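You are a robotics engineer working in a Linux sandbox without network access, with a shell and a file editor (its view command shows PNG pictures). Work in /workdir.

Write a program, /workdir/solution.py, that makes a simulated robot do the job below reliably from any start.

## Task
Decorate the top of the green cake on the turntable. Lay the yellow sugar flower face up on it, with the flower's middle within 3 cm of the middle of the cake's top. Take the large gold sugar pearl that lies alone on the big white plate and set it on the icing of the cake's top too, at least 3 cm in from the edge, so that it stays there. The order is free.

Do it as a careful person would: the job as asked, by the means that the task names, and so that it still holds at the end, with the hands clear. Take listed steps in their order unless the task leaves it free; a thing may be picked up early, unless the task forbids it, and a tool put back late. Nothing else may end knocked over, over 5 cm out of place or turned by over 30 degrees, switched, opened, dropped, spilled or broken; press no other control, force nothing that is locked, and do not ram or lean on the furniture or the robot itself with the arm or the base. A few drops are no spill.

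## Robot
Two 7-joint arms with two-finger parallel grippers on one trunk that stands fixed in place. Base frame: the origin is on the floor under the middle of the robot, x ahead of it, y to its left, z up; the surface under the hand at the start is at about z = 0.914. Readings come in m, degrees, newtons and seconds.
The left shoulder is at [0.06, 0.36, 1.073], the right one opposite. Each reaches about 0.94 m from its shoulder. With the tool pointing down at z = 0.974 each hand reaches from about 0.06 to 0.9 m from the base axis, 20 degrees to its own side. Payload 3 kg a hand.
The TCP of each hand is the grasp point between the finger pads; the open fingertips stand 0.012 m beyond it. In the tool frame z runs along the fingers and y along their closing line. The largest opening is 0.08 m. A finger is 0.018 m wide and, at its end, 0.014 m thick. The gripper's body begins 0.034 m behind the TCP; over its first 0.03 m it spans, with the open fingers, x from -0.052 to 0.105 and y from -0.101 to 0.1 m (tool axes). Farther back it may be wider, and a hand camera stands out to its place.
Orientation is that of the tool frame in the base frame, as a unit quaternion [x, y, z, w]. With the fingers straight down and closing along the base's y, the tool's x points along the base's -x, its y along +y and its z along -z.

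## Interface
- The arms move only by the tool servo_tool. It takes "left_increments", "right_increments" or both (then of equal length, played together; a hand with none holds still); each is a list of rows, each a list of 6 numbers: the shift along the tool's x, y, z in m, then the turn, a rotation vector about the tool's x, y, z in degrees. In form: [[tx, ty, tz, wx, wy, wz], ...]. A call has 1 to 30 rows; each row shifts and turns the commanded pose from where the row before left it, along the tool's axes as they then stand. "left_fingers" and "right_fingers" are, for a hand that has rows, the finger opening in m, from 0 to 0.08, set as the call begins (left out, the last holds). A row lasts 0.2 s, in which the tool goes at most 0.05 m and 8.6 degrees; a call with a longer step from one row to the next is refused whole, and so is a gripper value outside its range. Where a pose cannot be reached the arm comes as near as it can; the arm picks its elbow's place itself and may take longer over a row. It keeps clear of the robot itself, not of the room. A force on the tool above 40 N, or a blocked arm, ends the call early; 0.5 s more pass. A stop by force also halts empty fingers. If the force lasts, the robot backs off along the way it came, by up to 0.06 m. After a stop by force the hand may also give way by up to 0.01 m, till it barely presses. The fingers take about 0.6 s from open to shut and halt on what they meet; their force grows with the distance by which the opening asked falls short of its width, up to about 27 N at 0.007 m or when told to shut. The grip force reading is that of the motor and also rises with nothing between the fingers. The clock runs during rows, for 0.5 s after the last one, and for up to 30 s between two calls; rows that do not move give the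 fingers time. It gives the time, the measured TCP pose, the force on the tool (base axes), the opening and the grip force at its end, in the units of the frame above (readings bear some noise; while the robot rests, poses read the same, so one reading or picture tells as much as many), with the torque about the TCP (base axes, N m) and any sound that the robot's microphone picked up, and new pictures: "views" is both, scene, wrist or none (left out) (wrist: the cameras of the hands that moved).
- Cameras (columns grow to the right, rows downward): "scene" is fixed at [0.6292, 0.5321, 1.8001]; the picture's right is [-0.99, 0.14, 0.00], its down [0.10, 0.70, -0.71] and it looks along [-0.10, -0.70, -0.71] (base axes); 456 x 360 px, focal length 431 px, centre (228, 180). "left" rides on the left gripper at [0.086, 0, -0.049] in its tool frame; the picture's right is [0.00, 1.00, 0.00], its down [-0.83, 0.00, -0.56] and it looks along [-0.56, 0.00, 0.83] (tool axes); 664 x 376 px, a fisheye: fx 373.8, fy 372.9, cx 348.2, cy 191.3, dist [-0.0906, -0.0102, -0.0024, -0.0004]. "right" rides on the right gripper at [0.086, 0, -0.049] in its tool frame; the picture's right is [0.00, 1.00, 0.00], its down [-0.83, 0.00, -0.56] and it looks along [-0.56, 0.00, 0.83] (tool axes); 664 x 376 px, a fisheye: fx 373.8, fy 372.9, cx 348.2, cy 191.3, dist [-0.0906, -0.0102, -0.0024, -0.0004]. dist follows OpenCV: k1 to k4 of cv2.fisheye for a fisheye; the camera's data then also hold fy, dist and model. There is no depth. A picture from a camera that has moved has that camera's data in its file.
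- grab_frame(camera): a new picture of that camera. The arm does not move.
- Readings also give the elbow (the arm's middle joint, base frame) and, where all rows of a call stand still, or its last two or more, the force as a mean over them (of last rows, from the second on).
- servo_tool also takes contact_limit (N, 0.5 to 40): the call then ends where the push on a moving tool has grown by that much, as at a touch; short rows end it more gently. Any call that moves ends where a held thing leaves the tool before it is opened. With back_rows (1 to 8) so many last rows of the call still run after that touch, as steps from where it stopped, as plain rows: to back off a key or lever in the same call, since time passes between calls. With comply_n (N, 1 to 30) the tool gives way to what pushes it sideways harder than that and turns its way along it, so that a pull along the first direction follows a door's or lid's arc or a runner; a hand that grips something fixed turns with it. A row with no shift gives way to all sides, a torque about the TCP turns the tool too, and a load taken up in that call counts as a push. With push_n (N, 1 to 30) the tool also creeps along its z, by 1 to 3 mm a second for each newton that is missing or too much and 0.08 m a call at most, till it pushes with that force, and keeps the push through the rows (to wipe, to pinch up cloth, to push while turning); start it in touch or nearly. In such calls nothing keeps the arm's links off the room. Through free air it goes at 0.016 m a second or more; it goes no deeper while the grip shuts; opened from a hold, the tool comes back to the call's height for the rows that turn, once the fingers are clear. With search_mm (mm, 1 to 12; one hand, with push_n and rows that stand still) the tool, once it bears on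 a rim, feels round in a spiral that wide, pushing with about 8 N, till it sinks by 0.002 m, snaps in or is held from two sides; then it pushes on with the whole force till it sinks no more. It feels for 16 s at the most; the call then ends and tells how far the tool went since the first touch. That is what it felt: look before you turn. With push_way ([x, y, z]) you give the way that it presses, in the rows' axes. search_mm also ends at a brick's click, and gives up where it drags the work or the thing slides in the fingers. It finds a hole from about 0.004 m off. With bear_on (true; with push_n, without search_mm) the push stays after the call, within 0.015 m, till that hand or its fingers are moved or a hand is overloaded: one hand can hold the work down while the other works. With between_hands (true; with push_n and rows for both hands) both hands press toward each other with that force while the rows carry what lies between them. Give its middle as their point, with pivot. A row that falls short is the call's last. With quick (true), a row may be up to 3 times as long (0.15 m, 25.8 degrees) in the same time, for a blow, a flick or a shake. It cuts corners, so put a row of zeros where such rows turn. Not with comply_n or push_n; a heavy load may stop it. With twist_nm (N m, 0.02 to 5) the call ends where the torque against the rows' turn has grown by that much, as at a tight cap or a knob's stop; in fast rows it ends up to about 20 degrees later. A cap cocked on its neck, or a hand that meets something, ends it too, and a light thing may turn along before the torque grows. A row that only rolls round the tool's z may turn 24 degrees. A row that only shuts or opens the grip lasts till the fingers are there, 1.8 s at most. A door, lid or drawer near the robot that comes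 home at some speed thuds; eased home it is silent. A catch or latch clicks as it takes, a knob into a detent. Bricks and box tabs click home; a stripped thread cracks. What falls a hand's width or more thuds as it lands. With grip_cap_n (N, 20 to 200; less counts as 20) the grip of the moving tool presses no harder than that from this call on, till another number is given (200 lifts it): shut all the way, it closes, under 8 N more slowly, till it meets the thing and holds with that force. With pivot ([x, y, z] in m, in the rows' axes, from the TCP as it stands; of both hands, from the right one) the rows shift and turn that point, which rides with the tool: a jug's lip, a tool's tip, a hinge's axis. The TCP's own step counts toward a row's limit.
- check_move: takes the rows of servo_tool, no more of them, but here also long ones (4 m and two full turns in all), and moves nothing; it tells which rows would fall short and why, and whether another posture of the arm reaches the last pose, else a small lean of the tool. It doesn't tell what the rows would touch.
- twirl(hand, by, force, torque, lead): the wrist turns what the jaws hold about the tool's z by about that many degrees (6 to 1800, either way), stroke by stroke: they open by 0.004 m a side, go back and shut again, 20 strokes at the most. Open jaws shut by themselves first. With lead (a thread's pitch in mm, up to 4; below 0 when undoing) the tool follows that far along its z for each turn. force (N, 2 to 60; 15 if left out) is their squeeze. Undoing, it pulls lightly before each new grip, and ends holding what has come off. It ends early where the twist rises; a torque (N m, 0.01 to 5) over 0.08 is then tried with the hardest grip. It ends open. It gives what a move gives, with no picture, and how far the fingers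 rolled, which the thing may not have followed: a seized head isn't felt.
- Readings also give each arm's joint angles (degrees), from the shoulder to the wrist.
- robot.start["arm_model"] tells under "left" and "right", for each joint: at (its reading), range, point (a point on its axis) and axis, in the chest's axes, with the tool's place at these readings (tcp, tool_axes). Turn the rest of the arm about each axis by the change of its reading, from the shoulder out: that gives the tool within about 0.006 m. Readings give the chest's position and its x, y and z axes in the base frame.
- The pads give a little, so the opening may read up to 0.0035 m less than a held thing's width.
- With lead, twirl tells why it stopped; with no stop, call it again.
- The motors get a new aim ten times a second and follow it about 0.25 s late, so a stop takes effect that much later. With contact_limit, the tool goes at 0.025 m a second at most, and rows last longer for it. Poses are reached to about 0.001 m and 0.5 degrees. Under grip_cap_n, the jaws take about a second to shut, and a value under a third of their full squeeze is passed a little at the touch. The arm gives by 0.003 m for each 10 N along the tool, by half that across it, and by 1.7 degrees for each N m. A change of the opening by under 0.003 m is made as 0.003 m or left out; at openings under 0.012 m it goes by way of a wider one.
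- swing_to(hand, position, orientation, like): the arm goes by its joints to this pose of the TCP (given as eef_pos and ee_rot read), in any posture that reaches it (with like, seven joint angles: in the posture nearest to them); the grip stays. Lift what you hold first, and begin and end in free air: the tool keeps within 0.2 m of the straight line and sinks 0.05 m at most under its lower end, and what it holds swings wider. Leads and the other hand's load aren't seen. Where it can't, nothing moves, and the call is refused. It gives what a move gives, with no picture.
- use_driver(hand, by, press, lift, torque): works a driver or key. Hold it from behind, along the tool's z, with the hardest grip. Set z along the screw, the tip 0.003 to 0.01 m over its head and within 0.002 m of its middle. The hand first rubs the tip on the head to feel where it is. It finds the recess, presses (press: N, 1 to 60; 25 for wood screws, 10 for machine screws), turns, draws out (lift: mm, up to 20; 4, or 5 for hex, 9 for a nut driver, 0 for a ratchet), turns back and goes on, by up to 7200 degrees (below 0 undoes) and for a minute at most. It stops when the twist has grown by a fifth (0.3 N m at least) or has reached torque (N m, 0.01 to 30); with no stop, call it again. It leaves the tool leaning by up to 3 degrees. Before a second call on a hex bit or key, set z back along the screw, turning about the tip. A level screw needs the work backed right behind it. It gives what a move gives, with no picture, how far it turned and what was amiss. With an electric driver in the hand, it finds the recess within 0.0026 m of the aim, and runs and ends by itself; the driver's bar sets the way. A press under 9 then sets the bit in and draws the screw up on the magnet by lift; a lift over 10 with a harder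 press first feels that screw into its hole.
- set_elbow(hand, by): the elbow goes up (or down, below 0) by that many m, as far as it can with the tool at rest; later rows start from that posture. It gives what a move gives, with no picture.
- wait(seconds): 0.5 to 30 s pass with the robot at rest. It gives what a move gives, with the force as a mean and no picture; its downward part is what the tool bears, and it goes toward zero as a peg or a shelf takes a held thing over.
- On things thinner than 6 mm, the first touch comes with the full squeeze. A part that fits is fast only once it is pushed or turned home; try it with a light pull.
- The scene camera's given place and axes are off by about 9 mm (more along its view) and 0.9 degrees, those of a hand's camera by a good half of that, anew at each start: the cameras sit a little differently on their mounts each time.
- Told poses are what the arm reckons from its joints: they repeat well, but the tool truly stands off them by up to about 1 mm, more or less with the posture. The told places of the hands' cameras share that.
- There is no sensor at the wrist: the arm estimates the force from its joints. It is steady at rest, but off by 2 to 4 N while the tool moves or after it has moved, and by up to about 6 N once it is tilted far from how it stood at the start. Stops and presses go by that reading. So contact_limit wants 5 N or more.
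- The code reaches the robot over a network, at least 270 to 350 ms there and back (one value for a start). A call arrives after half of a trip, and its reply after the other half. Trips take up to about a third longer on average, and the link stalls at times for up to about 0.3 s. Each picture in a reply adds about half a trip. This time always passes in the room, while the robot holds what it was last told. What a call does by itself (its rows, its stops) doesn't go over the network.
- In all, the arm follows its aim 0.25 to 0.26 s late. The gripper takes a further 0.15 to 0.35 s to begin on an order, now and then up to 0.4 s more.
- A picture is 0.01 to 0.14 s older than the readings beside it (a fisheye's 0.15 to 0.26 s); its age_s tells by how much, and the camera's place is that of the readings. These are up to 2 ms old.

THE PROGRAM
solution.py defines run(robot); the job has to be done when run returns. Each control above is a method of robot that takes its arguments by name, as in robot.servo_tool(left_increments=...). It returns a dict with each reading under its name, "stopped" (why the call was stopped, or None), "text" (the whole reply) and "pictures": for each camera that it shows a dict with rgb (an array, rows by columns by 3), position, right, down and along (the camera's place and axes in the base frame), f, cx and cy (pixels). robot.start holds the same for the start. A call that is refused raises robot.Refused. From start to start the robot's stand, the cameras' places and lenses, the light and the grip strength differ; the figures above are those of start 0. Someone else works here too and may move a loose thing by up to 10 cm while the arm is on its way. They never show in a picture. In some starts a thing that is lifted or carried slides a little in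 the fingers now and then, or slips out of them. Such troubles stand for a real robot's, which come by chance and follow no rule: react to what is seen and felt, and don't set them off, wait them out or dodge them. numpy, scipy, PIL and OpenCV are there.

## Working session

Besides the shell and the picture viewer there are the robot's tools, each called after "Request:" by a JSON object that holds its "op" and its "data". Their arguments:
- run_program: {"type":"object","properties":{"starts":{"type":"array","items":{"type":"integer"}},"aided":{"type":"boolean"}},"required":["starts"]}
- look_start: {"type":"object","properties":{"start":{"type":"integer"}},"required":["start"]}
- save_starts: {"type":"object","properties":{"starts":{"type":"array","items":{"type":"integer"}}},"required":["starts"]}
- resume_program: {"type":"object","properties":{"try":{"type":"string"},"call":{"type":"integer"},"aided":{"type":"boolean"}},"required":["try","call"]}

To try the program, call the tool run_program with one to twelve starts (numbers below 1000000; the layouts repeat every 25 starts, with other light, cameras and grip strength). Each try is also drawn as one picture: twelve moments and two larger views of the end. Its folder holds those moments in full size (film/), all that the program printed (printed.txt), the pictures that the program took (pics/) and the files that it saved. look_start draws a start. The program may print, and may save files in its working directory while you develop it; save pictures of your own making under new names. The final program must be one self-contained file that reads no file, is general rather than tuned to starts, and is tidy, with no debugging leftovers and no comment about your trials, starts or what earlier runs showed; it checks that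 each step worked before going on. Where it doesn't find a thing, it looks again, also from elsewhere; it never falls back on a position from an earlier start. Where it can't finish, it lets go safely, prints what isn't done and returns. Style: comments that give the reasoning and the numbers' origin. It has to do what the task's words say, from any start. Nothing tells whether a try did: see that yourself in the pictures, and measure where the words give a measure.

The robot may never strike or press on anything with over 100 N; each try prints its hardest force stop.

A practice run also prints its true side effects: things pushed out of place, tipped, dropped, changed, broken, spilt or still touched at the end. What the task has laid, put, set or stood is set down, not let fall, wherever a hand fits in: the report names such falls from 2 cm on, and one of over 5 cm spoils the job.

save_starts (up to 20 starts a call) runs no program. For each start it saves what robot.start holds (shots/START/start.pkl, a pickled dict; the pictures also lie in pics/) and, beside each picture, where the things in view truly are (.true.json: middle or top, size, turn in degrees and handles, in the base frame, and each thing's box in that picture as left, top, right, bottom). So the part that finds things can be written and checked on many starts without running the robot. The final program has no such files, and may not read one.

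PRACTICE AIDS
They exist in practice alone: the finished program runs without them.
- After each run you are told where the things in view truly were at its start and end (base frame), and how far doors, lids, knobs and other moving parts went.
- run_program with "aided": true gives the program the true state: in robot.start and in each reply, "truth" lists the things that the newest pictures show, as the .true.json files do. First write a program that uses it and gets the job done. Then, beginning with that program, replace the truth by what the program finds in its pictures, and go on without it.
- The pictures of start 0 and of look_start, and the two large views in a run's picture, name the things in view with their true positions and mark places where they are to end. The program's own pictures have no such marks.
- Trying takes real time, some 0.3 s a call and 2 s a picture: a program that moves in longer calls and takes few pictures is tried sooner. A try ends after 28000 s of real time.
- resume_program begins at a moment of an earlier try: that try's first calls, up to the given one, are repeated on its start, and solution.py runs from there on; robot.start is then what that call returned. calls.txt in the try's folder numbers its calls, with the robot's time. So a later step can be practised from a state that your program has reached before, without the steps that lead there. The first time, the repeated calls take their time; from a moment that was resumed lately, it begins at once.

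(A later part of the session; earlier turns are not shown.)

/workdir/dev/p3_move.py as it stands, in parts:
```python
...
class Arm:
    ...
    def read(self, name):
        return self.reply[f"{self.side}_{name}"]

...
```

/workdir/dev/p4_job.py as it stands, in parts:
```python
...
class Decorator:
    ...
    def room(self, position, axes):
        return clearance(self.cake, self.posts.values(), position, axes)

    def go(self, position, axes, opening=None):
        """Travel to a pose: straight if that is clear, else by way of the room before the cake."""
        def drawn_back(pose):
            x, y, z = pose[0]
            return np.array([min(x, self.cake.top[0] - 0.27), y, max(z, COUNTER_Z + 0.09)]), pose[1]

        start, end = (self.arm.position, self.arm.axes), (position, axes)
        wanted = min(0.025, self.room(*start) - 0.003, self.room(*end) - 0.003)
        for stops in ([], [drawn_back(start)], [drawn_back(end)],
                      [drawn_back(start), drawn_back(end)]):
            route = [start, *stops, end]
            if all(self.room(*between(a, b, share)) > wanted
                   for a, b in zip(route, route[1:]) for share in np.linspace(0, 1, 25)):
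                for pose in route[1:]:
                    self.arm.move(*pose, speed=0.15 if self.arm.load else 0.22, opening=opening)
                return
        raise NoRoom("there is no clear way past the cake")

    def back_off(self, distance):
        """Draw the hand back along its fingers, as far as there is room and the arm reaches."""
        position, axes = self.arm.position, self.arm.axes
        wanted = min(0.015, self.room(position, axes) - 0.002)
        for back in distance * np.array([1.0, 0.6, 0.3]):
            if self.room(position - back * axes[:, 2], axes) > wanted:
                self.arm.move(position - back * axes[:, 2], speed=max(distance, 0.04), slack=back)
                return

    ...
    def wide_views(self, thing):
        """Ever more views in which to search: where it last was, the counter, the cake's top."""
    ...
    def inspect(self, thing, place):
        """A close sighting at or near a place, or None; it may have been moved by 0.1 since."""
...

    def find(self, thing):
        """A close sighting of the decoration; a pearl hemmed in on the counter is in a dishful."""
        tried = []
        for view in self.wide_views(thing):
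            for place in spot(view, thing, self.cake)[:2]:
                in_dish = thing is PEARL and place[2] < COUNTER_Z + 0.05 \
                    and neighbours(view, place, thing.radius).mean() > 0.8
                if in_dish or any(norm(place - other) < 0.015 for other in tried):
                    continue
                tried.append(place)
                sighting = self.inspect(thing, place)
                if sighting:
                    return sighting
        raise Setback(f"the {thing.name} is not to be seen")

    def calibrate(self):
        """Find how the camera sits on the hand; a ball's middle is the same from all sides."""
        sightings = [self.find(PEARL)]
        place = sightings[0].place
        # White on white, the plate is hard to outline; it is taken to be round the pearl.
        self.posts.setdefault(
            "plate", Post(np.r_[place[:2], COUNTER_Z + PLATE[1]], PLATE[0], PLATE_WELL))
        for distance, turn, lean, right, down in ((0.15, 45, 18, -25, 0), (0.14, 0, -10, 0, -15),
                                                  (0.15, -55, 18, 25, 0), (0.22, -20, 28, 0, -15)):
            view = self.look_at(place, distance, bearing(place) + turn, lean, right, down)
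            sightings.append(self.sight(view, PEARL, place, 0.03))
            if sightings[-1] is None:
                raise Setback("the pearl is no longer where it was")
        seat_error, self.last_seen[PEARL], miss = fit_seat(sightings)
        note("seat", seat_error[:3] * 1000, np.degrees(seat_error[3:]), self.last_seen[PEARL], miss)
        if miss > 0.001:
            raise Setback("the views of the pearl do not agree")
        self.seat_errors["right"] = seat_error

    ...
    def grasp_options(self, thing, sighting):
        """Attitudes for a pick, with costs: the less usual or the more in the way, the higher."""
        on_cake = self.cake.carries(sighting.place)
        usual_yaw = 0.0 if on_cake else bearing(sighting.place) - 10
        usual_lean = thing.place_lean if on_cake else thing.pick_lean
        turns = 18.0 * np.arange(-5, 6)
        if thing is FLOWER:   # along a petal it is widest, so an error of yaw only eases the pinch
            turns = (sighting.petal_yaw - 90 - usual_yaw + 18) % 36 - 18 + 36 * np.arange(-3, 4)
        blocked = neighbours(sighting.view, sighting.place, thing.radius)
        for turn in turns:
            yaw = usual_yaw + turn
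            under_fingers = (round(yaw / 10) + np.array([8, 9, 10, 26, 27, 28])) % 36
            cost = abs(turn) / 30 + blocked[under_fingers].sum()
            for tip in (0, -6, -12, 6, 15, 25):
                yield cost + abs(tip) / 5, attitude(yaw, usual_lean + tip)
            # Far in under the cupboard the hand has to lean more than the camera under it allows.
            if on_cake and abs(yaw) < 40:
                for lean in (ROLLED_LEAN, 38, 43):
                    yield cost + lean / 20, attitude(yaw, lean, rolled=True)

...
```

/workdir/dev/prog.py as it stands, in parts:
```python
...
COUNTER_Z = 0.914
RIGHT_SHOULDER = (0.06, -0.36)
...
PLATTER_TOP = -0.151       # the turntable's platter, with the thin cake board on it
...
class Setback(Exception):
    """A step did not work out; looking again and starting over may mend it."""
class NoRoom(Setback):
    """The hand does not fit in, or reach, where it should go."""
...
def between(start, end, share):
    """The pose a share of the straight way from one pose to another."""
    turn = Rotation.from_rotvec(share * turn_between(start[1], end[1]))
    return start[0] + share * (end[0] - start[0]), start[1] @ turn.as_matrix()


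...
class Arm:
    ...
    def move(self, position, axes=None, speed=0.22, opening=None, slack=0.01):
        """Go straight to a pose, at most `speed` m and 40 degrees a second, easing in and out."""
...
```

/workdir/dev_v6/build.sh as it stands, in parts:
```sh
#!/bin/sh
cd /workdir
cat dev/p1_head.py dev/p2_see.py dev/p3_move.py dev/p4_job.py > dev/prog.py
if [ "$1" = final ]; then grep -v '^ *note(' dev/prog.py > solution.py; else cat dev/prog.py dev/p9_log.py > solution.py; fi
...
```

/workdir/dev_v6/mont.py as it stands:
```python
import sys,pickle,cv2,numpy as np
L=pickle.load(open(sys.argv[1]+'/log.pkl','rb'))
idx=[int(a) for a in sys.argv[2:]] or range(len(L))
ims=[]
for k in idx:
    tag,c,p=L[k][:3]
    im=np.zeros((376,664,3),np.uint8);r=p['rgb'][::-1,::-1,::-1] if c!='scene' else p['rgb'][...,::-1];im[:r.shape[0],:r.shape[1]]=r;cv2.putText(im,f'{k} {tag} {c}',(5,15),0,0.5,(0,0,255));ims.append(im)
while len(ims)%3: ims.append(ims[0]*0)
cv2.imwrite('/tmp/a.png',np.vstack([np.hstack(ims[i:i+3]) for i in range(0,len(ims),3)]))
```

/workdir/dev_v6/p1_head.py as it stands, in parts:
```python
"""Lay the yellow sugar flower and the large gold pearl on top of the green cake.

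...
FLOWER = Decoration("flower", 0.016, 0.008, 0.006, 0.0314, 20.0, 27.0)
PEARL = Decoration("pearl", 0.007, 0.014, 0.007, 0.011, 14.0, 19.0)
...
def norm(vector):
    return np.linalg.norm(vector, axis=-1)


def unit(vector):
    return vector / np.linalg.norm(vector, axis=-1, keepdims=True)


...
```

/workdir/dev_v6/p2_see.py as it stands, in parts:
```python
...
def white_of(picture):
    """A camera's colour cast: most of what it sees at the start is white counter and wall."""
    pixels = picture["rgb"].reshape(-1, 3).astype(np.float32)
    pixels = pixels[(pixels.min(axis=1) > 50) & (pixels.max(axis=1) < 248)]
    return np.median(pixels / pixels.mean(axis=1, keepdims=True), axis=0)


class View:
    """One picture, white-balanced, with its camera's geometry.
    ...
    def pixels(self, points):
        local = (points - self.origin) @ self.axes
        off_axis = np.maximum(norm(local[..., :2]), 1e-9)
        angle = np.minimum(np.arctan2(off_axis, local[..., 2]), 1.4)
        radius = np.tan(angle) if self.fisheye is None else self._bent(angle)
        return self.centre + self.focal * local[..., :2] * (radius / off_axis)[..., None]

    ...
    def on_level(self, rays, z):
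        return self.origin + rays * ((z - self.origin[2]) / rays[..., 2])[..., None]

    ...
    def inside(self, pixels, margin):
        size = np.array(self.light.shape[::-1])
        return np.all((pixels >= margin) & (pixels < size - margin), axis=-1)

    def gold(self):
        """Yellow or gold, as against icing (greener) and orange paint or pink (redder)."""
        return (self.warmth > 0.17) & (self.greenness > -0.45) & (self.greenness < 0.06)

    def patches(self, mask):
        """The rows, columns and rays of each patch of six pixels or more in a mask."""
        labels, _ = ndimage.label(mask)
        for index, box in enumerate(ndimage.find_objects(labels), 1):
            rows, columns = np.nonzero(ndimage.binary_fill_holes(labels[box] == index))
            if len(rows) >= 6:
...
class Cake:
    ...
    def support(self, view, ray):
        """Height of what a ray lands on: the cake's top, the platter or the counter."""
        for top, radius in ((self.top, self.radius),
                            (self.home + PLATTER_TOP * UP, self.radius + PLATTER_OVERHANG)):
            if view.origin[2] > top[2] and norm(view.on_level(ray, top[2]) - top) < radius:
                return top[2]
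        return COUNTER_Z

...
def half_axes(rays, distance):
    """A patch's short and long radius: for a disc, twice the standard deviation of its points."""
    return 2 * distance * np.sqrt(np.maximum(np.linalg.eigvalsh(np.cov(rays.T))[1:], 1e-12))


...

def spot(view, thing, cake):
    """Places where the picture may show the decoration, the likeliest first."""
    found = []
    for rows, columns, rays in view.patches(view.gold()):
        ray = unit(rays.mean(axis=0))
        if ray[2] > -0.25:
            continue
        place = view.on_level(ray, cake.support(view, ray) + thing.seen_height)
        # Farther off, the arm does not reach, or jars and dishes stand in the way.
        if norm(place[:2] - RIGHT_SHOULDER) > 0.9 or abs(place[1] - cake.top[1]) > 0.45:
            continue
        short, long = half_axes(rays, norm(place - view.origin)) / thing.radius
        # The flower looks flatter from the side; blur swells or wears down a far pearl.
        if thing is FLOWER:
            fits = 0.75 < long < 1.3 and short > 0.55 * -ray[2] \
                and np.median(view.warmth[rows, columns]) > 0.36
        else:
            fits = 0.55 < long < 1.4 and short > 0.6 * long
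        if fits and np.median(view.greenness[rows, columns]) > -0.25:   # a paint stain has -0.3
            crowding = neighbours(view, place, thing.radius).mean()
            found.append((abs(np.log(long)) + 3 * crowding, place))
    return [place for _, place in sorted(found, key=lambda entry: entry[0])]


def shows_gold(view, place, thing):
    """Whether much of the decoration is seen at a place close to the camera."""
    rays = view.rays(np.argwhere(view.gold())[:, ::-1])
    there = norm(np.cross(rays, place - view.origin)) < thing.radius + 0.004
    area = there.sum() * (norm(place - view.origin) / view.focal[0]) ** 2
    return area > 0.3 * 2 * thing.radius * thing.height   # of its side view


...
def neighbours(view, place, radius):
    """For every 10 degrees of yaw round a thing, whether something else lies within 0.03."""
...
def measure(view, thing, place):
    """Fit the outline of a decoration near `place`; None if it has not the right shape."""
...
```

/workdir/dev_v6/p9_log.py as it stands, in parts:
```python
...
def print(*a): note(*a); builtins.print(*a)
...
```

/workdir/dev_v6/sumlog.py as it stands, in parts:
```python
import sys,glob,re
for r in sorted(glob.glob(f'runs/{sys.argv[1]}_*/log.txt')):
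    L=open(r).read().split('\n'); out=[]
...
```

View /tmp/a.png

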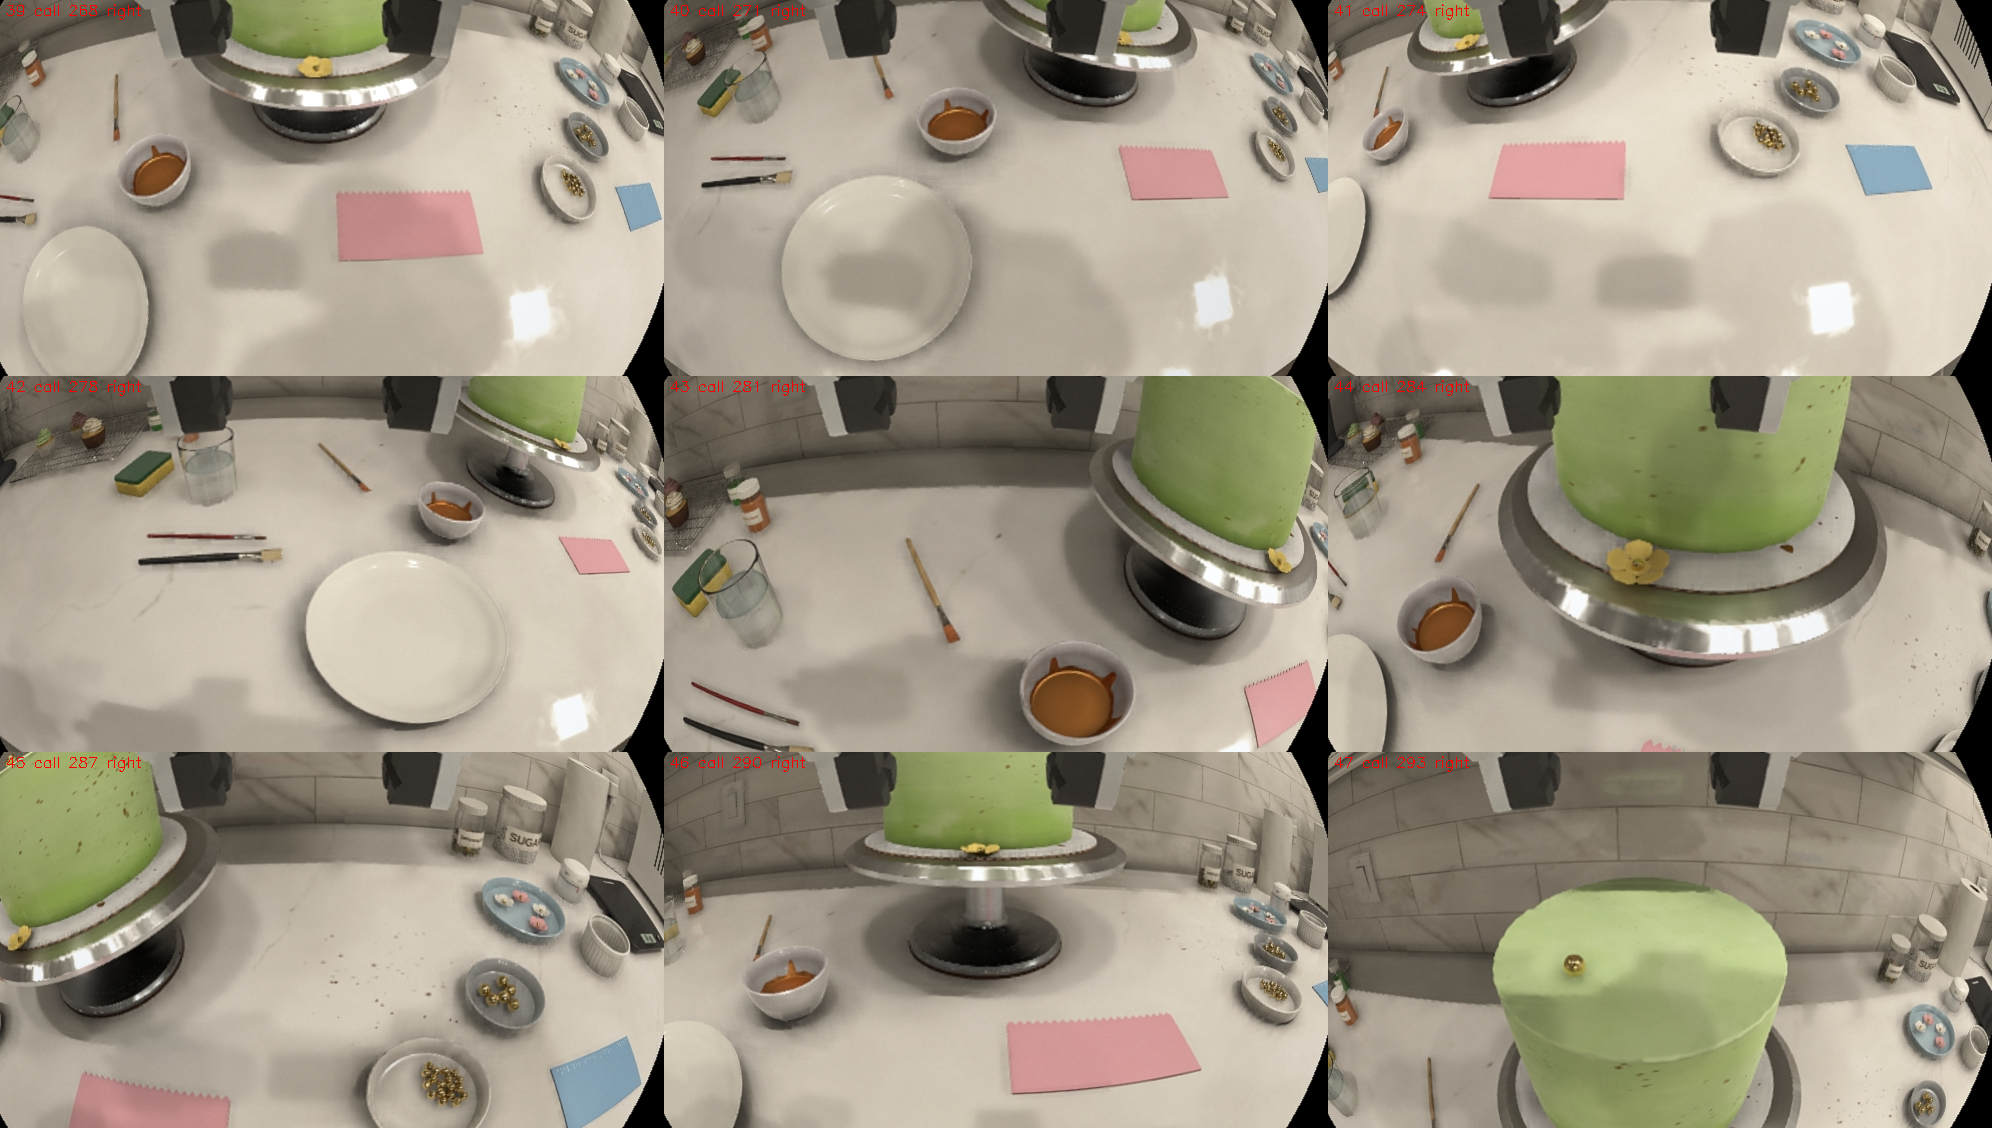

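```bash
cd /workdir; cat > /tmp/dbg.py <<'E'
import sys,pickle,re; sys.path.insert(0,'/workdir')
exec(open('/workdir/dev/p1_head.py').read()+open('/workdir/dev/p2_see.py').read()+open('/workdir/dev/p3_move.py').read())
np.set_printoptions(precision=3,suppress=True)
def load(run):
    L=pickle.load(open(run+'/log.pkl','rb')); T=open(run+'/log.txt').read()
    m=re.search(r'^seat \[(.*?)\] \[(.*?)\]',T,re.M); seat=np.r_[np.array(m[1].split(),float)/1000,np.radians(np.array(m[2].split(),float))]
    m=re.search(r'^cake Cake\(top=array\((.*?)\), radius=np.float64\((.*?)\)',T,re.M); top=np.array(eval(m[1])); cake=Cake(top,float(m[2]),top)
    w=white_of(dict(rgb=cv2.imread(run+'/pics/000_right.png')[...,::-1]))
    return L,seat,cake,w
if __name__=='__main__':
  for run,thing,name,rng in (('runs/032_start17',FLOWER,'yellow sugar flower',range(39,48)),('runs/032_start7',FLOWER,'yellow sugar flower',range(36,45)),('runs/032_start2',PEARL,'large gold pearl',range(19,29))):
    L,seat,cake,w=load(run); print(run)
    true=np.array([t['centre'] for k in rng for t in L[k][4] or [] if t['name']==name and norm(np.array(t['centre'])-cake.top)<0.3][0])
    for k in rng:
        v=View(L[k][2],w,seat); px=v.pixels(true); info='not in picture'
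        if v.inside(px,2):
          info='no patch'
          for rows,cols,rays in v.patches(v.gold()):
            if np.hypot(cols-px[0],rows-px[1]).min()<4:
                ray=unit(rays.mean(0)); place=v.on_level(ray,cake.support(v,ray)+thing.seen_height)
                info=(len(rows),ray[2].round(2),place-true,half_axes(rays,norm(place-v.origin))/thing.radius,np.median(v.warmth[rows,cols]).round(2),np.median(v.greenness[rows,cols]).round(2))
        m=measure(v,thing,true+[0,0,thing.seen_height-thing.height/2]) if v.inside(px,2) else None
        print(' ',k,info,'spots',[(p-true) for p in spot(v,thing,cake)][:3],'measure',m and (m.place-true,round(m.radius,4)))
E
python3 /tmp/dbg.py; python3 dev/mont.py runs/032_start2 19 20 21 22 23 24 25 26 27
```

```text
runs/032_start17
  39 (1581, np.float64(-0.62), array([-0.009,  0.006,  0.001]), array([0.923, 3.161]), np.float32(0.23), np.float32(-0.03)) spots [] measure (array([ 0.001, -0.001,  0.002]), np.float64(0.016))
  40 (242, np.float64(-0.49), array([-0.007, -0.007,  0.001]), array([0.502, 0.837]), np.float32(0.34), np.float32(-0.08)) spots [] measure None
  41 (657, np.float64(-0.47), array([-0.012, -0.005,  0.001]), array([0.916, 1.654]), np.float32(0.28), np.float32(-0.05)) spots [] measure (array([ 0.003, -0.001,  0.002]), np.float64(0.0161))
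  42 (144, np.float64(-0.28), array([ 0.001, -0.002,  0.001]), array([0.542, 0.965]), np.float32(0.35), np.float32(-0.08)) spots [] measure (array([ 0.002, -0.002,  0.002]), np.float64(0.0157))
  43 (423, np.float64(-0.43), array([ 0.   , -0.001,  0.001]), array([0.502, 1.063]), np.float32(0.39), np.float32(-0.1)) spots [array([ 0.   , -0.001,  0.001])] measure (array([ 0.   , -0.001,  0.002]), np.float64(0.0165))
  44 (4455, np.float64(-0.72), array([-0.009, -0.008,  0.001]), array([1.113, 1.871]), np.float32(0.3), np.float32(-0.08)) spots [] measure (array([ 0.001, -0.001,  0.002]), np.float64(0.0158))
  45 (768, np.float64(-0.45), array([-0.006, -0.02 ,  0.001]), array([0.885, 1.859]), np.float32(0.27), np.float32(-0.08)) spots [] measure (array([-0.001, -0.002,  0.002]), np.float64(0.0165))
  46 (1517, np.float64(-0.23), array([-0.022,  0.003,  0.001]), array([0.497, 4.338]), np.float32(0.22), np.float32(-0.07)) spots [] measure (array([ 0.004, -0.001,  0.002]), np.float64(0.018))
  47 not in picture spots [] measure None
runs/032_start7
  36 (1098, np.float64(-0.64), array([-0.007,  0.003, -0.001]), array([0.812, 2.16 ]), np.float32(0.26), np.float32(-0.05)) spots [] measure (array([-0.004, -0.002,  0.002]), np.float64(0.0157))
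  37 (244, np.float64(-0.53), array([-0.01 , -0.004, -0.001]), array([0.562, 0.788]), np.float32(0.34), np.float32(-0.07)) spots [] measure None
  38 (563, np.float64(-0.49), array([-0.003, -0.004, -0.001]), array([0.86 , 1.656]), np.float32(0.26), np.float32(-0.04)) spots [] measure (array([ 0.002, -0.001,  0.002]), np.float64(0.0165))
  39 (174, np.float64(-0.42), array([-0.004,  0.001, -0.001]), array([0.546, 0.99 ]), np.float32(0.32), np.float32(-0.08)) spots [] measure (array([-0.007,  0.004,  0.002]), np.float64(0.0161))
  40 (407, np.float64(-0.47), array([-0.002,  0.   , -0.001]), array([0.515, 1.004]), np.float32(0.38), np.float32(-0.09)) spots [array([-0.002,  0.   , -0.001])] measure (array([-0.003,  0.003,  0.002]), np.float64(0.0161))
  41 (3082, np.float64(-0.71), array([-0.007, -0.008, -0.001]), array([0.966, 1.668]), np.float32(0.35), np.float32(-0.08)) spots [] measure (array([-0.003, -0.003,  0.002]), np.float64(0.0158))
  42 (607, np.float64(-0.46), array([-0.006, -0.009, -0.001]), array([0.857, 0.999]), np.float32(0.33), np.float32(-0.09)) spots [] measure (array([-0.003, -0.005,  0.002]), np.float64(0.0164))
  43 (804, np.float64(-0.25), array([-0.015,  0.013, -0.001]), array([0.45 , 2.663]), np.float32(0.25), np.float32(-0.07)) spots [] measure (array([-0.01 , -0.002,  0.002]), np.float64(0.0179))
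  44 not in picture spots [] measure None
runs/032_start2
  19 not in picture spots [] measure None
  20 (23, np.float64(-0.52), array([-0.005, -0.003,  0.002]), array([0.364, 0.574]), np.float32(0.19), np.float32(-0.01)) spots [array([-0.075,  0.382, -0.129]), array([-0.005, -0.003,  0.002])] measure None
  21 not in picture spots [] measure None
  22 (984, np.float64(-0.68), array([ 0.004, -0.018,  0.002]), array([0.801, 7.237]), np.float32(0.24), np.float32(-0.06)) spots [array([ 0.089, -0.445, -0.129])] measure (array([0.001, 0.001, 0.   ]), np.float64(0.007))
  23 (187, np.float64(-0.49), array([-0.005, -0.011,  0.002]), array([0.714, 3.837]), np.float32(0.22), np.float32(-0.04)) spots [] measure (array([-0.003, -0.001,  0.   ]), np.float64(0.0071))
  24 (56, np.float64(-0.31), array([-0.007,  0.01 ,  0.002]), array([0.749, 1.228]), np.float32(0.26), np.float32(-0.07)) spots [array([-0.007,  0.01 ,  0.002])] measure (array([-0.005,  0.007,  0.   ]), np.float64(0.0066))
  25 (164, np.float64(-0.47), array([0.   , 0.004, 0.002]), array([0.899, 1.073]), np.float32(0.27), np.float32(-0.08)) spots [array([0.   , 0.004, 0.002])] measure (array([0.002, 0.002, 0.   ]), np.float64(0.0068))
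  26 (198, np.float64(-0.45), array([-0.002, -0.005,  0.002]), array([1.055, 1.26 ]), np.float32(0.28), np.float32(-0.08)) spots [array([-0.002, -0.005,  0.002])] measure (array([ 0.   , -0.001,  0.   ]), np.float64(0.0077))
  27 (556, np.float64(-0.24), array([-0.011,  0.019,  0.002]), array([0.787, 5.774]), np.float32(0.23), np.float32(-0.07)) spots [] measure (array([-0.003,  0.001,  0.   ]), np.float64(0.0063))
  28 not in picture spots [] measure None
```

View /tmp/a.png

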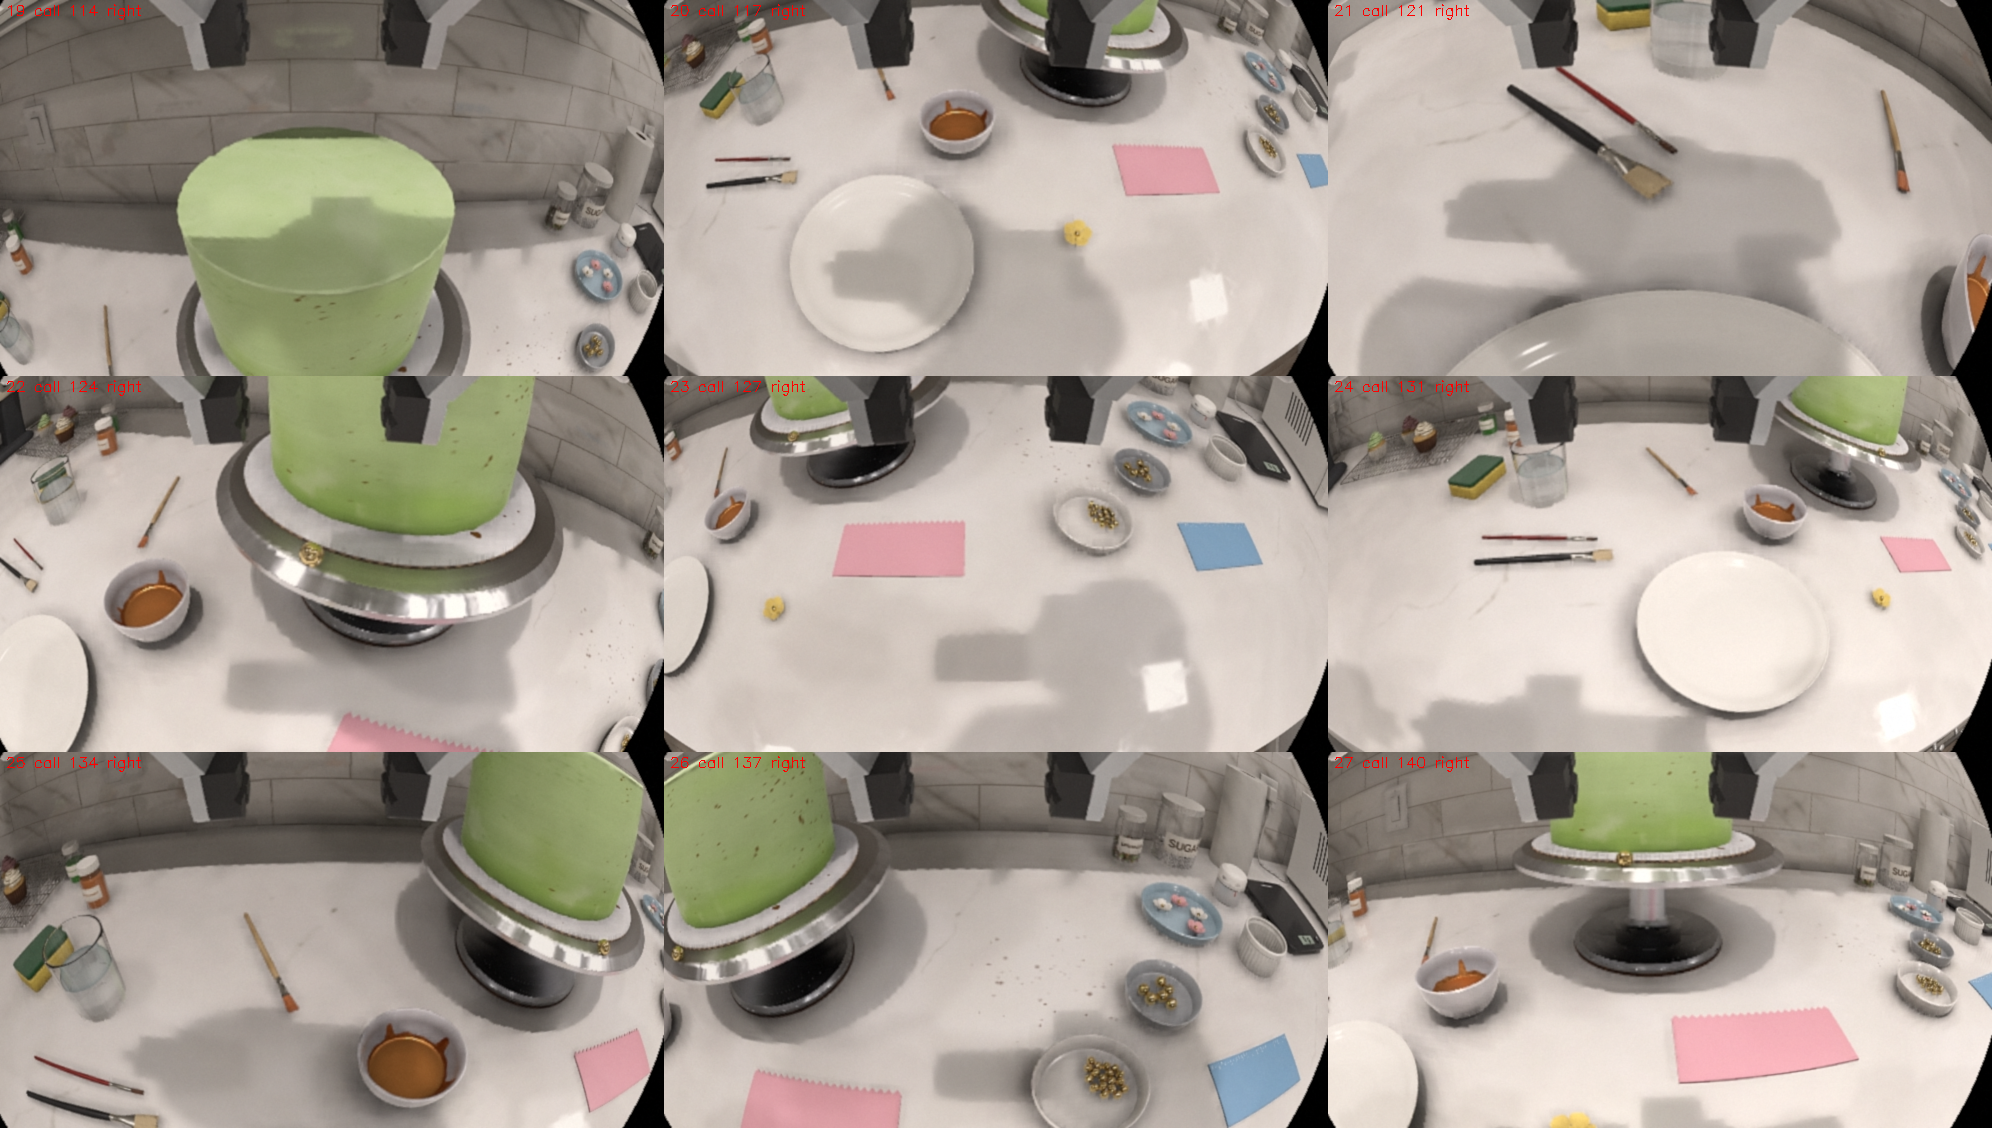

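```bash
cd /workdir; python3 - <<'E'
p='dev/p2_see.py'; s=open(p).read()
s=s.replace('''        return (self.warmth > 0.17) & (self.greenness > -0.45) & (self.greenness < 0.06)
''','''        return (self.warmth > 0.17) & (self.greenness > -0.45) & (self.greenness < 0.06)

    def rich_gold(self):
        """The same without the dull or thin streaks that the platter's steel mirrors."""
        rich = self.gold() & (self.warmth > 0.22) & (self.greenness < -0.04)
        return ndimage.binary_opening(ndimage.binary_fill_holes(rich), np.ones((5, 5), bool))
''')
s=s.replace('''    for rows, columns, rays in view.patches(view.gold()):
        ray = unit(rays.mean(axis=0))
        if ray[2] > -0.25:
            continue
        place = view.on_level(ray, cake.support(view, ray) + thing.seen_height)
''','''    for rows, columns, rays in (*view.patches(view.gold()), *view.patches(view.rich_gold())):
        ray = unit(rays.mean(axis=0))
        if ray[2] > -0.25:
            continue
        place = view.on_level(ray, cake.support(view, ray) + thing.seen_height)
        if any(norm(place - other) < thing.radius for _, other in found):
            continue
''')
open(p,'w').write(s)
E
python3 /tmp/dbg.py | sed -E 's/^ +([0-9]+) .*spots/\1 spots/; s/array//g; s/np.float64//g'
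cat > /tmp/reg.py <<'E'
exec(open('/tmp/dbg.py').read().split("if __name__")[0])
import glob,collections
from multiprocessing import Pool
rich=View.rich_gold
def job(run):
    out=[]
    try: L,seat,cake,w=load(run)
    except Exception as e: return out
    last={}
    for k,(tag,c,p,_,truth) in enumerate(L):
        if c!='right' or k>45: continue
        v=View(p,w,seat)
        for thing,name in ((FLOWER,'yellow sugar flower'),(PEARL,'large gold pearl')):
            tr=[np.array(t['centre']) for t in truth or [] if t['name']==name and norm(np.array(t['centre'])-cake.top-[-0.07,-0.44,-0.27])>0.06]
            if tr: last[name]=tr[0]
            View.rich_gold=lambda s: np.zeros(s.light.shape,bool); a=spot(v,thing,cake); View.rich_gold=rich; b=spot(v,thing,cake)
            for i,q in enumerate(b):
                if not any(norm(q-x)<1e-6 for x in a):
                    ok=name in last and norm(q-last[name])<0.02
                    m=measure(v,thing,q); nb=neighbours(v,q,thing.radius).mean()
                    out.append((run[5:],k,thing.name,ok,i,len(a),(q-cake.top).round(2).tolist(),bool(m),round(nb,2)))
    return out
with Pool(8) as P: R=sum(P.map(job,sorted(glob.glob('runs/028_*')+glob.glob('runs/031_*')+glob.glob('runs/032_*'))),[])
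C=collections.Counter((r[2],bool(r[3]),r[7]) for r in R); print(C)
D=collections.Counter((r[2],tuple(r[6]),r[8]>0.8) for r in R if not r[3] and r[7]); print(D.most_common(40))
E
nproc; time python3 /tmp/reg.py
```

```text
runs/032_start17
39 spots [([-0.001, -0.001,  0.001])] measure (([ 0.001, -0.001,  0.002]), (0.016))
40 spots [] measure None
41 spots [([-0.002, -0.002,  0.001])] measure (([ 0.003, -0.001,  0.002]), (0.0161))
42 spots [] measure (([ 0.002, -0.002,  0.002]), (0.0157))
43 spots [([ 0.   , -0.001,  0.001])] measure (([ 0.   , -0.001,  0.002]), (0.0165))
44 spots [([-0.001, -0.002,  0.001])] measure (([ 0.001, -0.001,  0.002]), (0.0158))
45 spots [([-0.001, -0.002,  0.001])] measure (([-0.001, -0.002,  0.002]), (0.0165))
46 spots [] measure (([ 0.004, -0.001,  0.002]), (0.018))
47 spots [] measure None
runs/032_start7
36 spots [([-0.002, -0.002, -0.001])] measure (([-0.004, -0.002,  0.002]), (0.0157))
37 spots [] measure None
38 spots [([ 0.004,  0.001, -0.001])] measure (([ 0.002, -0.001,  0.002]), (0.0165))
39 spots [] measure (([-0.007,  0.004,  0.002]), (0.0161))
40 spots [([-0.002,  0.   , -0.001])] measure (([-0.003,  0.003,  0.002]), (0.0161))
41 spots [([-0.004, -0.003, -0.001])] measure (([-0.003, -0.003,  0.002]), (0.0158))
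42 spots [([-0.004, -0.005, -0.001])] measure (([-0.003, -0.005,  0.002]), (0.0164))
43 spots [] measure (([-0.01 , -0.002,  0.002]), (0.0179))
44 spots [] measure None
runs/032_start2
19 spots [] measure None
20 spots [([-0.075,  0.382, -0.129]), ([-0.005, -0.003,  0.002])] measure None
21 spots [] measure None
22 spots [([-0.003, -0.362, -0.129]), ([ 0.089, -0.445, -0.129]), ([-0.001,  0.   ,  0.002])] measure (([0.001, 0.001, 0.   ]), (0.007))
23 spots [([ 0.086, -0.44 , -0.129]), ([-0.006, -0.001,  0.002])] measure (([-0.003, -0.001,  0.   ]), (0.0071))
24 spots [([-0.007,  0.01 ,  0.002])] measure (([-0.005,  0.007,  0.   ]), (0.0066))
25 spots [([0.   , 0.004, 0.002])] measure (([0.002, 0.002, 0.   ]), (0.0068))
26 spots [([-0.002, -0.005,  0.002])] measure (([ 0.   , -0.001,  0.   ]), (0.0077))
27 spots [] measure (([-0.003,  0.001,  0.   ]), (0.0063))
28 spots [] measure None
2
Counter({('pearl', False, False): 73, ('pearl', False, True): 23, ('flower', True, True): 16, ('pearl', True, True): 6, ('flower', True, False): 1})
[(('pearl', (-0.17, -0.36, -0.27), np.True_), 4), (('pearl', (-0.16, -0.36, -0.28), np.True_), 3), (('pearl', (-0.17, -0.35, -0.27), np.True_), 3), (('pearl', (-0.07, -0.43, -0.27), np.True_), 2), (('pearl', (-0.07, -0.44, -0.27), np.True_), 1), (('pearl', (-0.16, -0.36, -0.27), np.True_), 1), (('pearl', (-0.06, -0.43, -0.27), np.True_), 1), (('pearl', (-0.15, -0.35, -0.28), np.True_), 1), (('pearl', (-0.08, -0.45, -0.27), np.True_), 1), (('pearl', (-0.06, -0.43, -0.28), np.True_), 1), (('pearl', (-0.13, -0.0, -0.14), np.True_), 1), (('pearl', (-0.07, -0.44, -0.28), np.True_), 1), (('pearl', (-0.06, -0.43, -0.27), np.False_), 1), (('pearl', (-0.15, -0.35, -0.27), np.False_), 1), (('pearl', (-0.06, -0.43, -0.28), np.False_), 1)]
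real	0m27.754s
user	0m48.100s
sys	0m1.823s
```

```bash
cd /workdir; for s in 5 6 2; do echo == $s; grep -B7 -A9 "no clear way" runs/032_start$s/log.txt | cut -c1-150; done
```

```text
== 5
   .364 r t=490.2 [0.772, -0.201, 1.2147] F=[-0.7, 0.3, 3.8] w=0.0304 g=3.5   
touch 3.8 [1.4, 1.3, 1.7, 3.8]
   .365 r t=491.4 [0.772, -0.201, 1.2148] F=[-0.4, 0.3, 2.3] w=0.0304 g=3.2   
   .366 r t=492.7 [0.7719, -0.2009, 1.2157] F=[-0.8, 0.4, 1.5] w=0.0304 g=3.2   
   .367 r t=494.5 [0.7719, -0.2011, 1.2155] F=[-0.9, 0.4, 1.5] w=0.0445 g=0.1 0.044  
   .368 r t=495.6 [0.772, -0.2011, 1.2155] F=[-0.8, 0.4, 1.5] w=0.0445 g=0.1   
   .369 r t=497.4 [0.7607, -0.2017, 1.2382] F=[-0.7, -0.7, 0.7] w=0.0445 g=0.0   [-21  18  42  84 -23  58  24]
Setback: there is no clear way past the cake.
   .371 r t=499.2 [0.761, -0.2015, 1.2394] F=[-1.1, -0.9, 0.9] w=0.0445 g=0.0 0.0445  
   .372 r t=500.3 [0.761, -0.2015, 1.2393] F=[-1.2, -0.9, 0.9] w=0.0445 g=0.1   
   .373 r t=502.7 [0.7377, -0.2022, 1.2838] F=[0.3, -0.5, -0.5] w=0.0445 g=0.0   [-22  14  42  82 -19  62  22]
   .375 r t=504.8 [0.6602, -0.1969, 1.3325] F=[0.5, -1.0, 0.0] w=0.0445 g=0.0   
   pic 80 right
   TRUTH yellow sugar flower ([0.773, -0.202, 1.201], -89.0, 0)
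   .378 r t=506.8 [0.6605, -0.1963, 1.3337] F=[0.3, -0.9, -0.3] w=0.0445 g=0.0   
   pic 81 right
in_place flower [ 0.7741 -0.2032  1.202 ] 0.0137 0.0157
== 6
   .268 r t=341.9 [0.8256, -0.1522, 1.2127] F=[0.4, 1.5, 2.7] w=0.0314 g=0.1   
touch 1.7 [0.5, 0.4, 0.8, 0.8, 0.7, 1.1, 2.7]
   .269 r t=343.2 [0.8254, -0.1522, 1.2127] F=[0.0, 2.0, 1.5] w=0.0314 g=0.1   
   .270 r t=344.5 [0.8254, -0.1523, 1.2133] F=[0.9, 1.6, -0.5] w=0.0314 g=0.0   
   .271 r t=346.2 [0.8254, -0.1522, 1.2134] F=[0.9, 1.6, -0.5] w=0.0442 g=0.1 0.044  
   .272 r t=347.3 [0.8254, -0.1522, 1.2134] F=[0.8, 1.7, -0.5] w=0.0442 g=0.1   
   .273 r t=349.2 [0.8141, -0.1519, 1.236] F=[0.8, 2.6, -0.3] w=0.0442 g=0.0   [-15  40  56  59 -47  72  33]
Setback: there is no clear way past the cake.
   .275 r t=350.9 [0.8142, -0.1517, 1.2369] F=[0.4, 2.3, -0.8] w=0.0442 g=0.1 0.0442  
   .276 r t=351.9 [0.8142, -0.1518, 1.2369] F=[0.5, 2.3, -0.8] w=0.0442 g=0.1   
   .277 r t=354.0 [0.7916, -0.1522, 1.2816] F=[0.6, 2.3, -1.3] w=0.0442 g=0.1   [-15  36  57  58 -44  76  32]
   .279 r t=356.3 [0.7135, -0.1469, 1.3312] F=[0.0, 0.8, 0.2] w=0.0442 g=0.1   
   pic 72 right
   TRUTH yellow sugar flower ([0.662, -0.098, 0.918], -131.0, 0)
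   .282 r t=359.9 [0.4604, 0.0009, 1.2143] F=[0.6, 0.2, -0.7] w=0.0442 g=0.1   [-35 -14  69 102  13  83  32]
   pic 73 right
   .285 r t=363.3 [0.6153, -0.1165, 1.0276] F=[-0.1, 2.3, -1.2] w=0.0442 g=0.1   [-38  16  64 119 -20  44  13]
== 2
   .409 r t=504.4 [0.8233, -0.1011, 1.2129] F=[-0.8, -1.0, -3.9] w=0.0317 g=0.7   
   .410 r t=505.6 [0.8233, -0.1011, 1.2128] F=[-0.9, -0.9, -4.0] w=0.0317 g=0.7   
   .411 r t=506.8 [0.8233, -0.1012, 1.2123] F=[-1.1, -1.4, -2.4] w=0.0317 g=0.1   
touch 0.2 [0.0, -4.2, -4.2, -4.3, -4.0, -4.0, -4.2, -3.9, -4.0, -2.4]
   .412 r t=508.4 [0.8232, -0.1012, 1.2123] F=[-1.2, -1.4, -3.5] w=0.0437 g=0.2 0.044  
   .413 r t=509.6 [0.8232, -0.1012, 1.2123] F=[-1.2, -1.3, -3.5] w=0.0437 g=0.0   
   .414 r t=510.8 [0.8163, -0.1014, 1.226] F=[-0.6, 0.2, -3.9] w=0.0437 g=0.1   
Setback: there is no clear way past the cake.
   .416 r t=512.4 [0.8164, -0.1014, 1.2267] F=[-1.2, 0.0, -4.0] w=0.0437 g=0.1 0.0437  
   .417 r t=513.5 [0.8164, -0.1014, 1.2267] F=[-1.1, 0.0, -4.0] w=0.0437 g=0.1   
   .418 r t=515.5 [0.7943, -0.101, 1.2713] F=[-1.8, -1.0, -4.2] w=0.0437 g=0.1   [-125  -56   92   49   61   83    2]
   .420 r t=517.5 [0.7089, -0.0959, 1.3328] F=[0.3, -0.7, -3.1] w=0.0437 g=0.0   
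   pic 90 right
   TRUTH yellow sugar flower ([0.823, -0.101, 1.201], -90.0, 0)
   TRUTH large gold pearl ([0.692, -0.082, 1.05], -145.0, 18)
   .423 r t=519.3 [0.7099, -0.0955, 1.3331] F=[-0.8, -0.5, -2.8] w=0.0437 g=0.0   
   pic 91 right
```

```bash
cd /workdir; python3 - <<'E'
p='dev/p2_see.py'; s=open(p).read()
old=s[s.index("def spot(view, thing, cake):"):s.index("def shows_gold")]
new='''def spot(view, thing, cake):
    """Places where the picture may show the decoration, the likeliest first."""
    found = []
    for mask, lowest in ((view.gold(), COUNTER_Z), (view.rich_gold(), cake.home[2] + PLATTER_TOP)):
        for rows, columns, rays in view.patches(mask):
            ray = unit(rays.mean(axis=0))
            if ray[2] > -0.25:
                continue
            place = view.on_level(ray, cake.support(view, ray) + thing.seen_height)
            # Farther off, the arm does not reach, or jars and dishes stand in the way.
            if norm(place[:2] - RIGHT_SHOULDER) > 0.9 or abs(place[1] - cake.top[1]) > 0.45:
                continue
            if place[2] < lowest or any(norm(place - other) < thing.radius for _, other in found):
                continue
            short, long = half_axes(rays, norm(place - view.origin)) / thing.radius
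            # The flower looks flatter from the side; blur swells or wears down a far pearl.
            if thing is FLOWER:
                fits = 0.75 < long < 1.3 and short > 0.55 * -ray[2] \\
                    and np.median(view.warmth[rows, columns]) > 0.36
            else:
                fits = 0.55 < long < 1.4 and short > 0.6 * long
            if fits and np.median(view.greenness[rows, columns]) > -0.25:   # paint stains: -0.3
                crowding = neighbours(view, place, thing.radius).mean()
                found.append((abs(np.log(long)) + 3 * crowding, place))
    return [place for _, place in sorted(found, key=lambda entry: entry[0])]


'''
s=s.replace(old,new)
s=s.replace('''        """The same without the dull or thin streaks that the platter's steel mirrors."""''','''        """The same for use on the turntable, without the dull or thin streaks in its steel."""''')
open(p,'w').write(s)

p='dev/p4_job.py'; s=open(p).read()
old=s[s.index("        start, end = (self.arm.position, self.arm.axes), (position, axes)"):s.index("    def back_off")]
new='''        start, end = (self.arm.position, self.arm.axes), (position, axes)
        tightest_end = min(self.room(*start), self.room(*end))
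        for wanted in (0.025, 0.012):
            for stops in ([], [drawn_back(start)], [drawn_back(end)],
                          [drawn_back(start), drawn_back(end)]):
                route = [start, *stops, end]
                if all(self.room(*between(a, b, share)) > min(wanted, tightest_end - 0.003)
                       for a, b in zip(route, route[1:]) for share in np.linspace(0, 1, 25)):
                    for pose in route[1:]:
                        self.arm.move(*pose, 0.15 if self.arm.load else 0.22, opening)
                    return
        raise NoRoom("there is no clear way past the cake")

'''
s=s.replace(old,new)
old=s[s.index("    def find(self, thing):"):s.index("    def calibrate")]
new='''    def find(self, thing):
        """A close sighting of the decoration."""
        def in_dish(view, place):   # the other pearls lie by the dishful, hemmed in on all sides
            return thing is PEARL and place[2] < COUNTER_Z + 0.05 \\
                and neighbours(view, place, thing.radius).mean() > 0.8

        tried = []
        for view in self.wide_views(thing):
            for place in [p for p in spot(view, thing, self.cake) if not in_dish(view, p)][:2]:
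                if all(norm(place - other) > 0.015 for other in tried):
                    tried.append(place)
                    sighting = self.inspect(thing, place)
                    if sighting and not in_dish(sighting.view, sighting.place):
                        return sighting
        raise Setback(f"the {thing.name} is not to be seen")

'''
s=s.replace(old,new)
s=s.replace("for tip in (0, -6, -12, 6, 15, 25):","for tip in (0, -6, -12, 5, 10, 17, 25):")
open(p,'w').write(s)
E
python3 /tmp/reg.py
cat > /tmp/dish.py <<'E'
exec(open('/tmp/dbg.py').read().split("if __name__")[0])
import glob,collections
# every pearl candidate that is not the lone pearl and would pass the dish test
for run in sorted(glob.glob('runs/032_*')):
    L,seat,cake,w=load(run); last=None; C=collections.Counter()
    for k,(tag,c,p,_,truth) in enumerate(L):
        if c!='right' or k>60: continue
        v=View(p,w,seat)
        tr=[np.array(t['centre']) for t in truth or [] if t['name']=='large gold pearl' and norm(np.array(t['centre'])-cake.top-[-0.07,-0.44,-0.27])>0.06]
        if tr: last=tr[0]
        for q in spot(v,PEARL,cake):
            if last is not None and norm(q-last)<0.03: continue
            nb=neighbours(v,q,0.007).mean()
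            if (nb<=0.8 or q[2]>0.964) and measure(v,PEARL,q): C[(*(q-cake.top).round(2).tolist(),round(norm(q-v.origin),1).item(),round(nb,1).item())]+=1
    print(run,dict(C))
E
python3 /tmp/dish.py
```

```text
Counter({('flower', True, True): 14, ('pearl', True, True): 6, ('pearl', False, False): 2, ('pearl', False, True): 1, ('flower', True, False): 1})
[(('pearl', (-0.13, -0.0, -0.14), np.True_), 1)]
runs/032_start0 {(-0.22, 0.39, -0.27, 0.5, 0.5): 2, (-0.22, 0.39, -0.27, 0.6, 0.3): 1, (-0.22, 0.39, -0.27, 0.6, 0.4): 1, (-0.22, 0.39, -0.27, 0.5, 0.6): 1, (-0.21, 0.39, -0.27, 0.6, 0.5): 1, (-0.21, 0.39, -0.27, 0.6, 0.6): 1}
runs/032_start1 {(-0.21, 0.4, -0.28, 0.5, 0.5): 1, (-0.22, 0.4, -0.28, 0.6, 0.5): 1}
runs/032_start10 {(-0.21, 0.4, -0.27, 0.5, 0.5): 1, (-0.22, 0.4, -0.27, 0.5, 0.2): 2}
runs/032_start11 {(-0.22, 0.39, -0.27, 0.5, 0.5): 1, (-0.22, 0.39, -0.27, 0.5, 0.3): 2}
runs/032_start17 {(-0.22, 0.39, -0.28, 0.5, 0.5): 3, (-0.22, 0.39, -0.28, 0.5, 0.7): 1, (-0.13, -0.0, -0.14, 0.5, 1.0): 2, (-0.21, 0.39, -0.28, 0.5, 0.5): 2, (-0.13, -0.01, -0.14, 0.4, 0.8): 1}
runs/032_start18 {(-0.22, 0.39, -0.28, 0.5, 0.5): 1, (-0.22, 0.4, -0.28, 0.6, 0.4): 2, (-0.22, 0.39, -0.28, 0.5, 0.4): 1, (-0.15, -0.01, -0.14, 0.4, 1.0): 3}
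runs/032_start19 {(-0.22, 0.4, -0.28, 0.5, 0.5): 2, (-0.21, 0.4, -0.28, 0.6, 0.4): 2, (-0.21, 0.4, -0.28, 0.5, 0.6): 1, (-0.21, 0.4, -0.28, 0.5, 0.4): 5, (-0.21, 0.4, -0.28, 0.5, 0.5): 5}
runs/032_start2 {(-0.22, 0.39, -0.27, 0.5, 0.3): 1, (-0.22, 0.39, -0.27, 0.5, 0.5): 4, (-0.22, 0.39, -0.27, 0.5, 0.4): 2, (-0.05, -0.43, -0.27, 0.5, 0.5): 1, (-0.06, -0.43, -0.27, 0.5, 0.5): 1, (-0.21, 0.39, -0.27, 0.5, 0.4): 1}
runs/032_start4 {(-0.22, 0.4, -0.28, 0.5, 0.6): 2, (-0.22, 0.4, -0.28, 0.5, 0.5): 2, (-0.21, 0.4, -0.28, 0.5, 0.6): 1, (-0.22, 0.39, -0.28, 0.5, 0.5): 1, (-0.22, 0.39, -0.28, 0.5, 0.4): 2}
runs/032_start5 {(-0.21, 0.39, -0.27, 0.5, 0.5): 1, (-0.06, -0.43, -0.27, 0.6, 0.5): 1, (-0.22, 0.39, -0.27, 0.5, 0.3): 1}
runs/032_start6 {(-0.22, 0.4, -0.27, 0.5, 0.3): 1, (-0.22, 0.39, -0.27, 0.5, 0.5): 1}
runs/032_start7 {(-0.22, 0.39, -0.27, 0.5, 0.5): 2, (-0.22, 0.39, -0.27, 0.6, 0.4): 2, (-0.22, 0.39, -0.27, 0.5, 0.3): 1, (-0.22, 0.39, -0.27, 0.5, 0.6): 3, (-0.22, 0.39, -0.27, 0.5, 0.4): 1}
```

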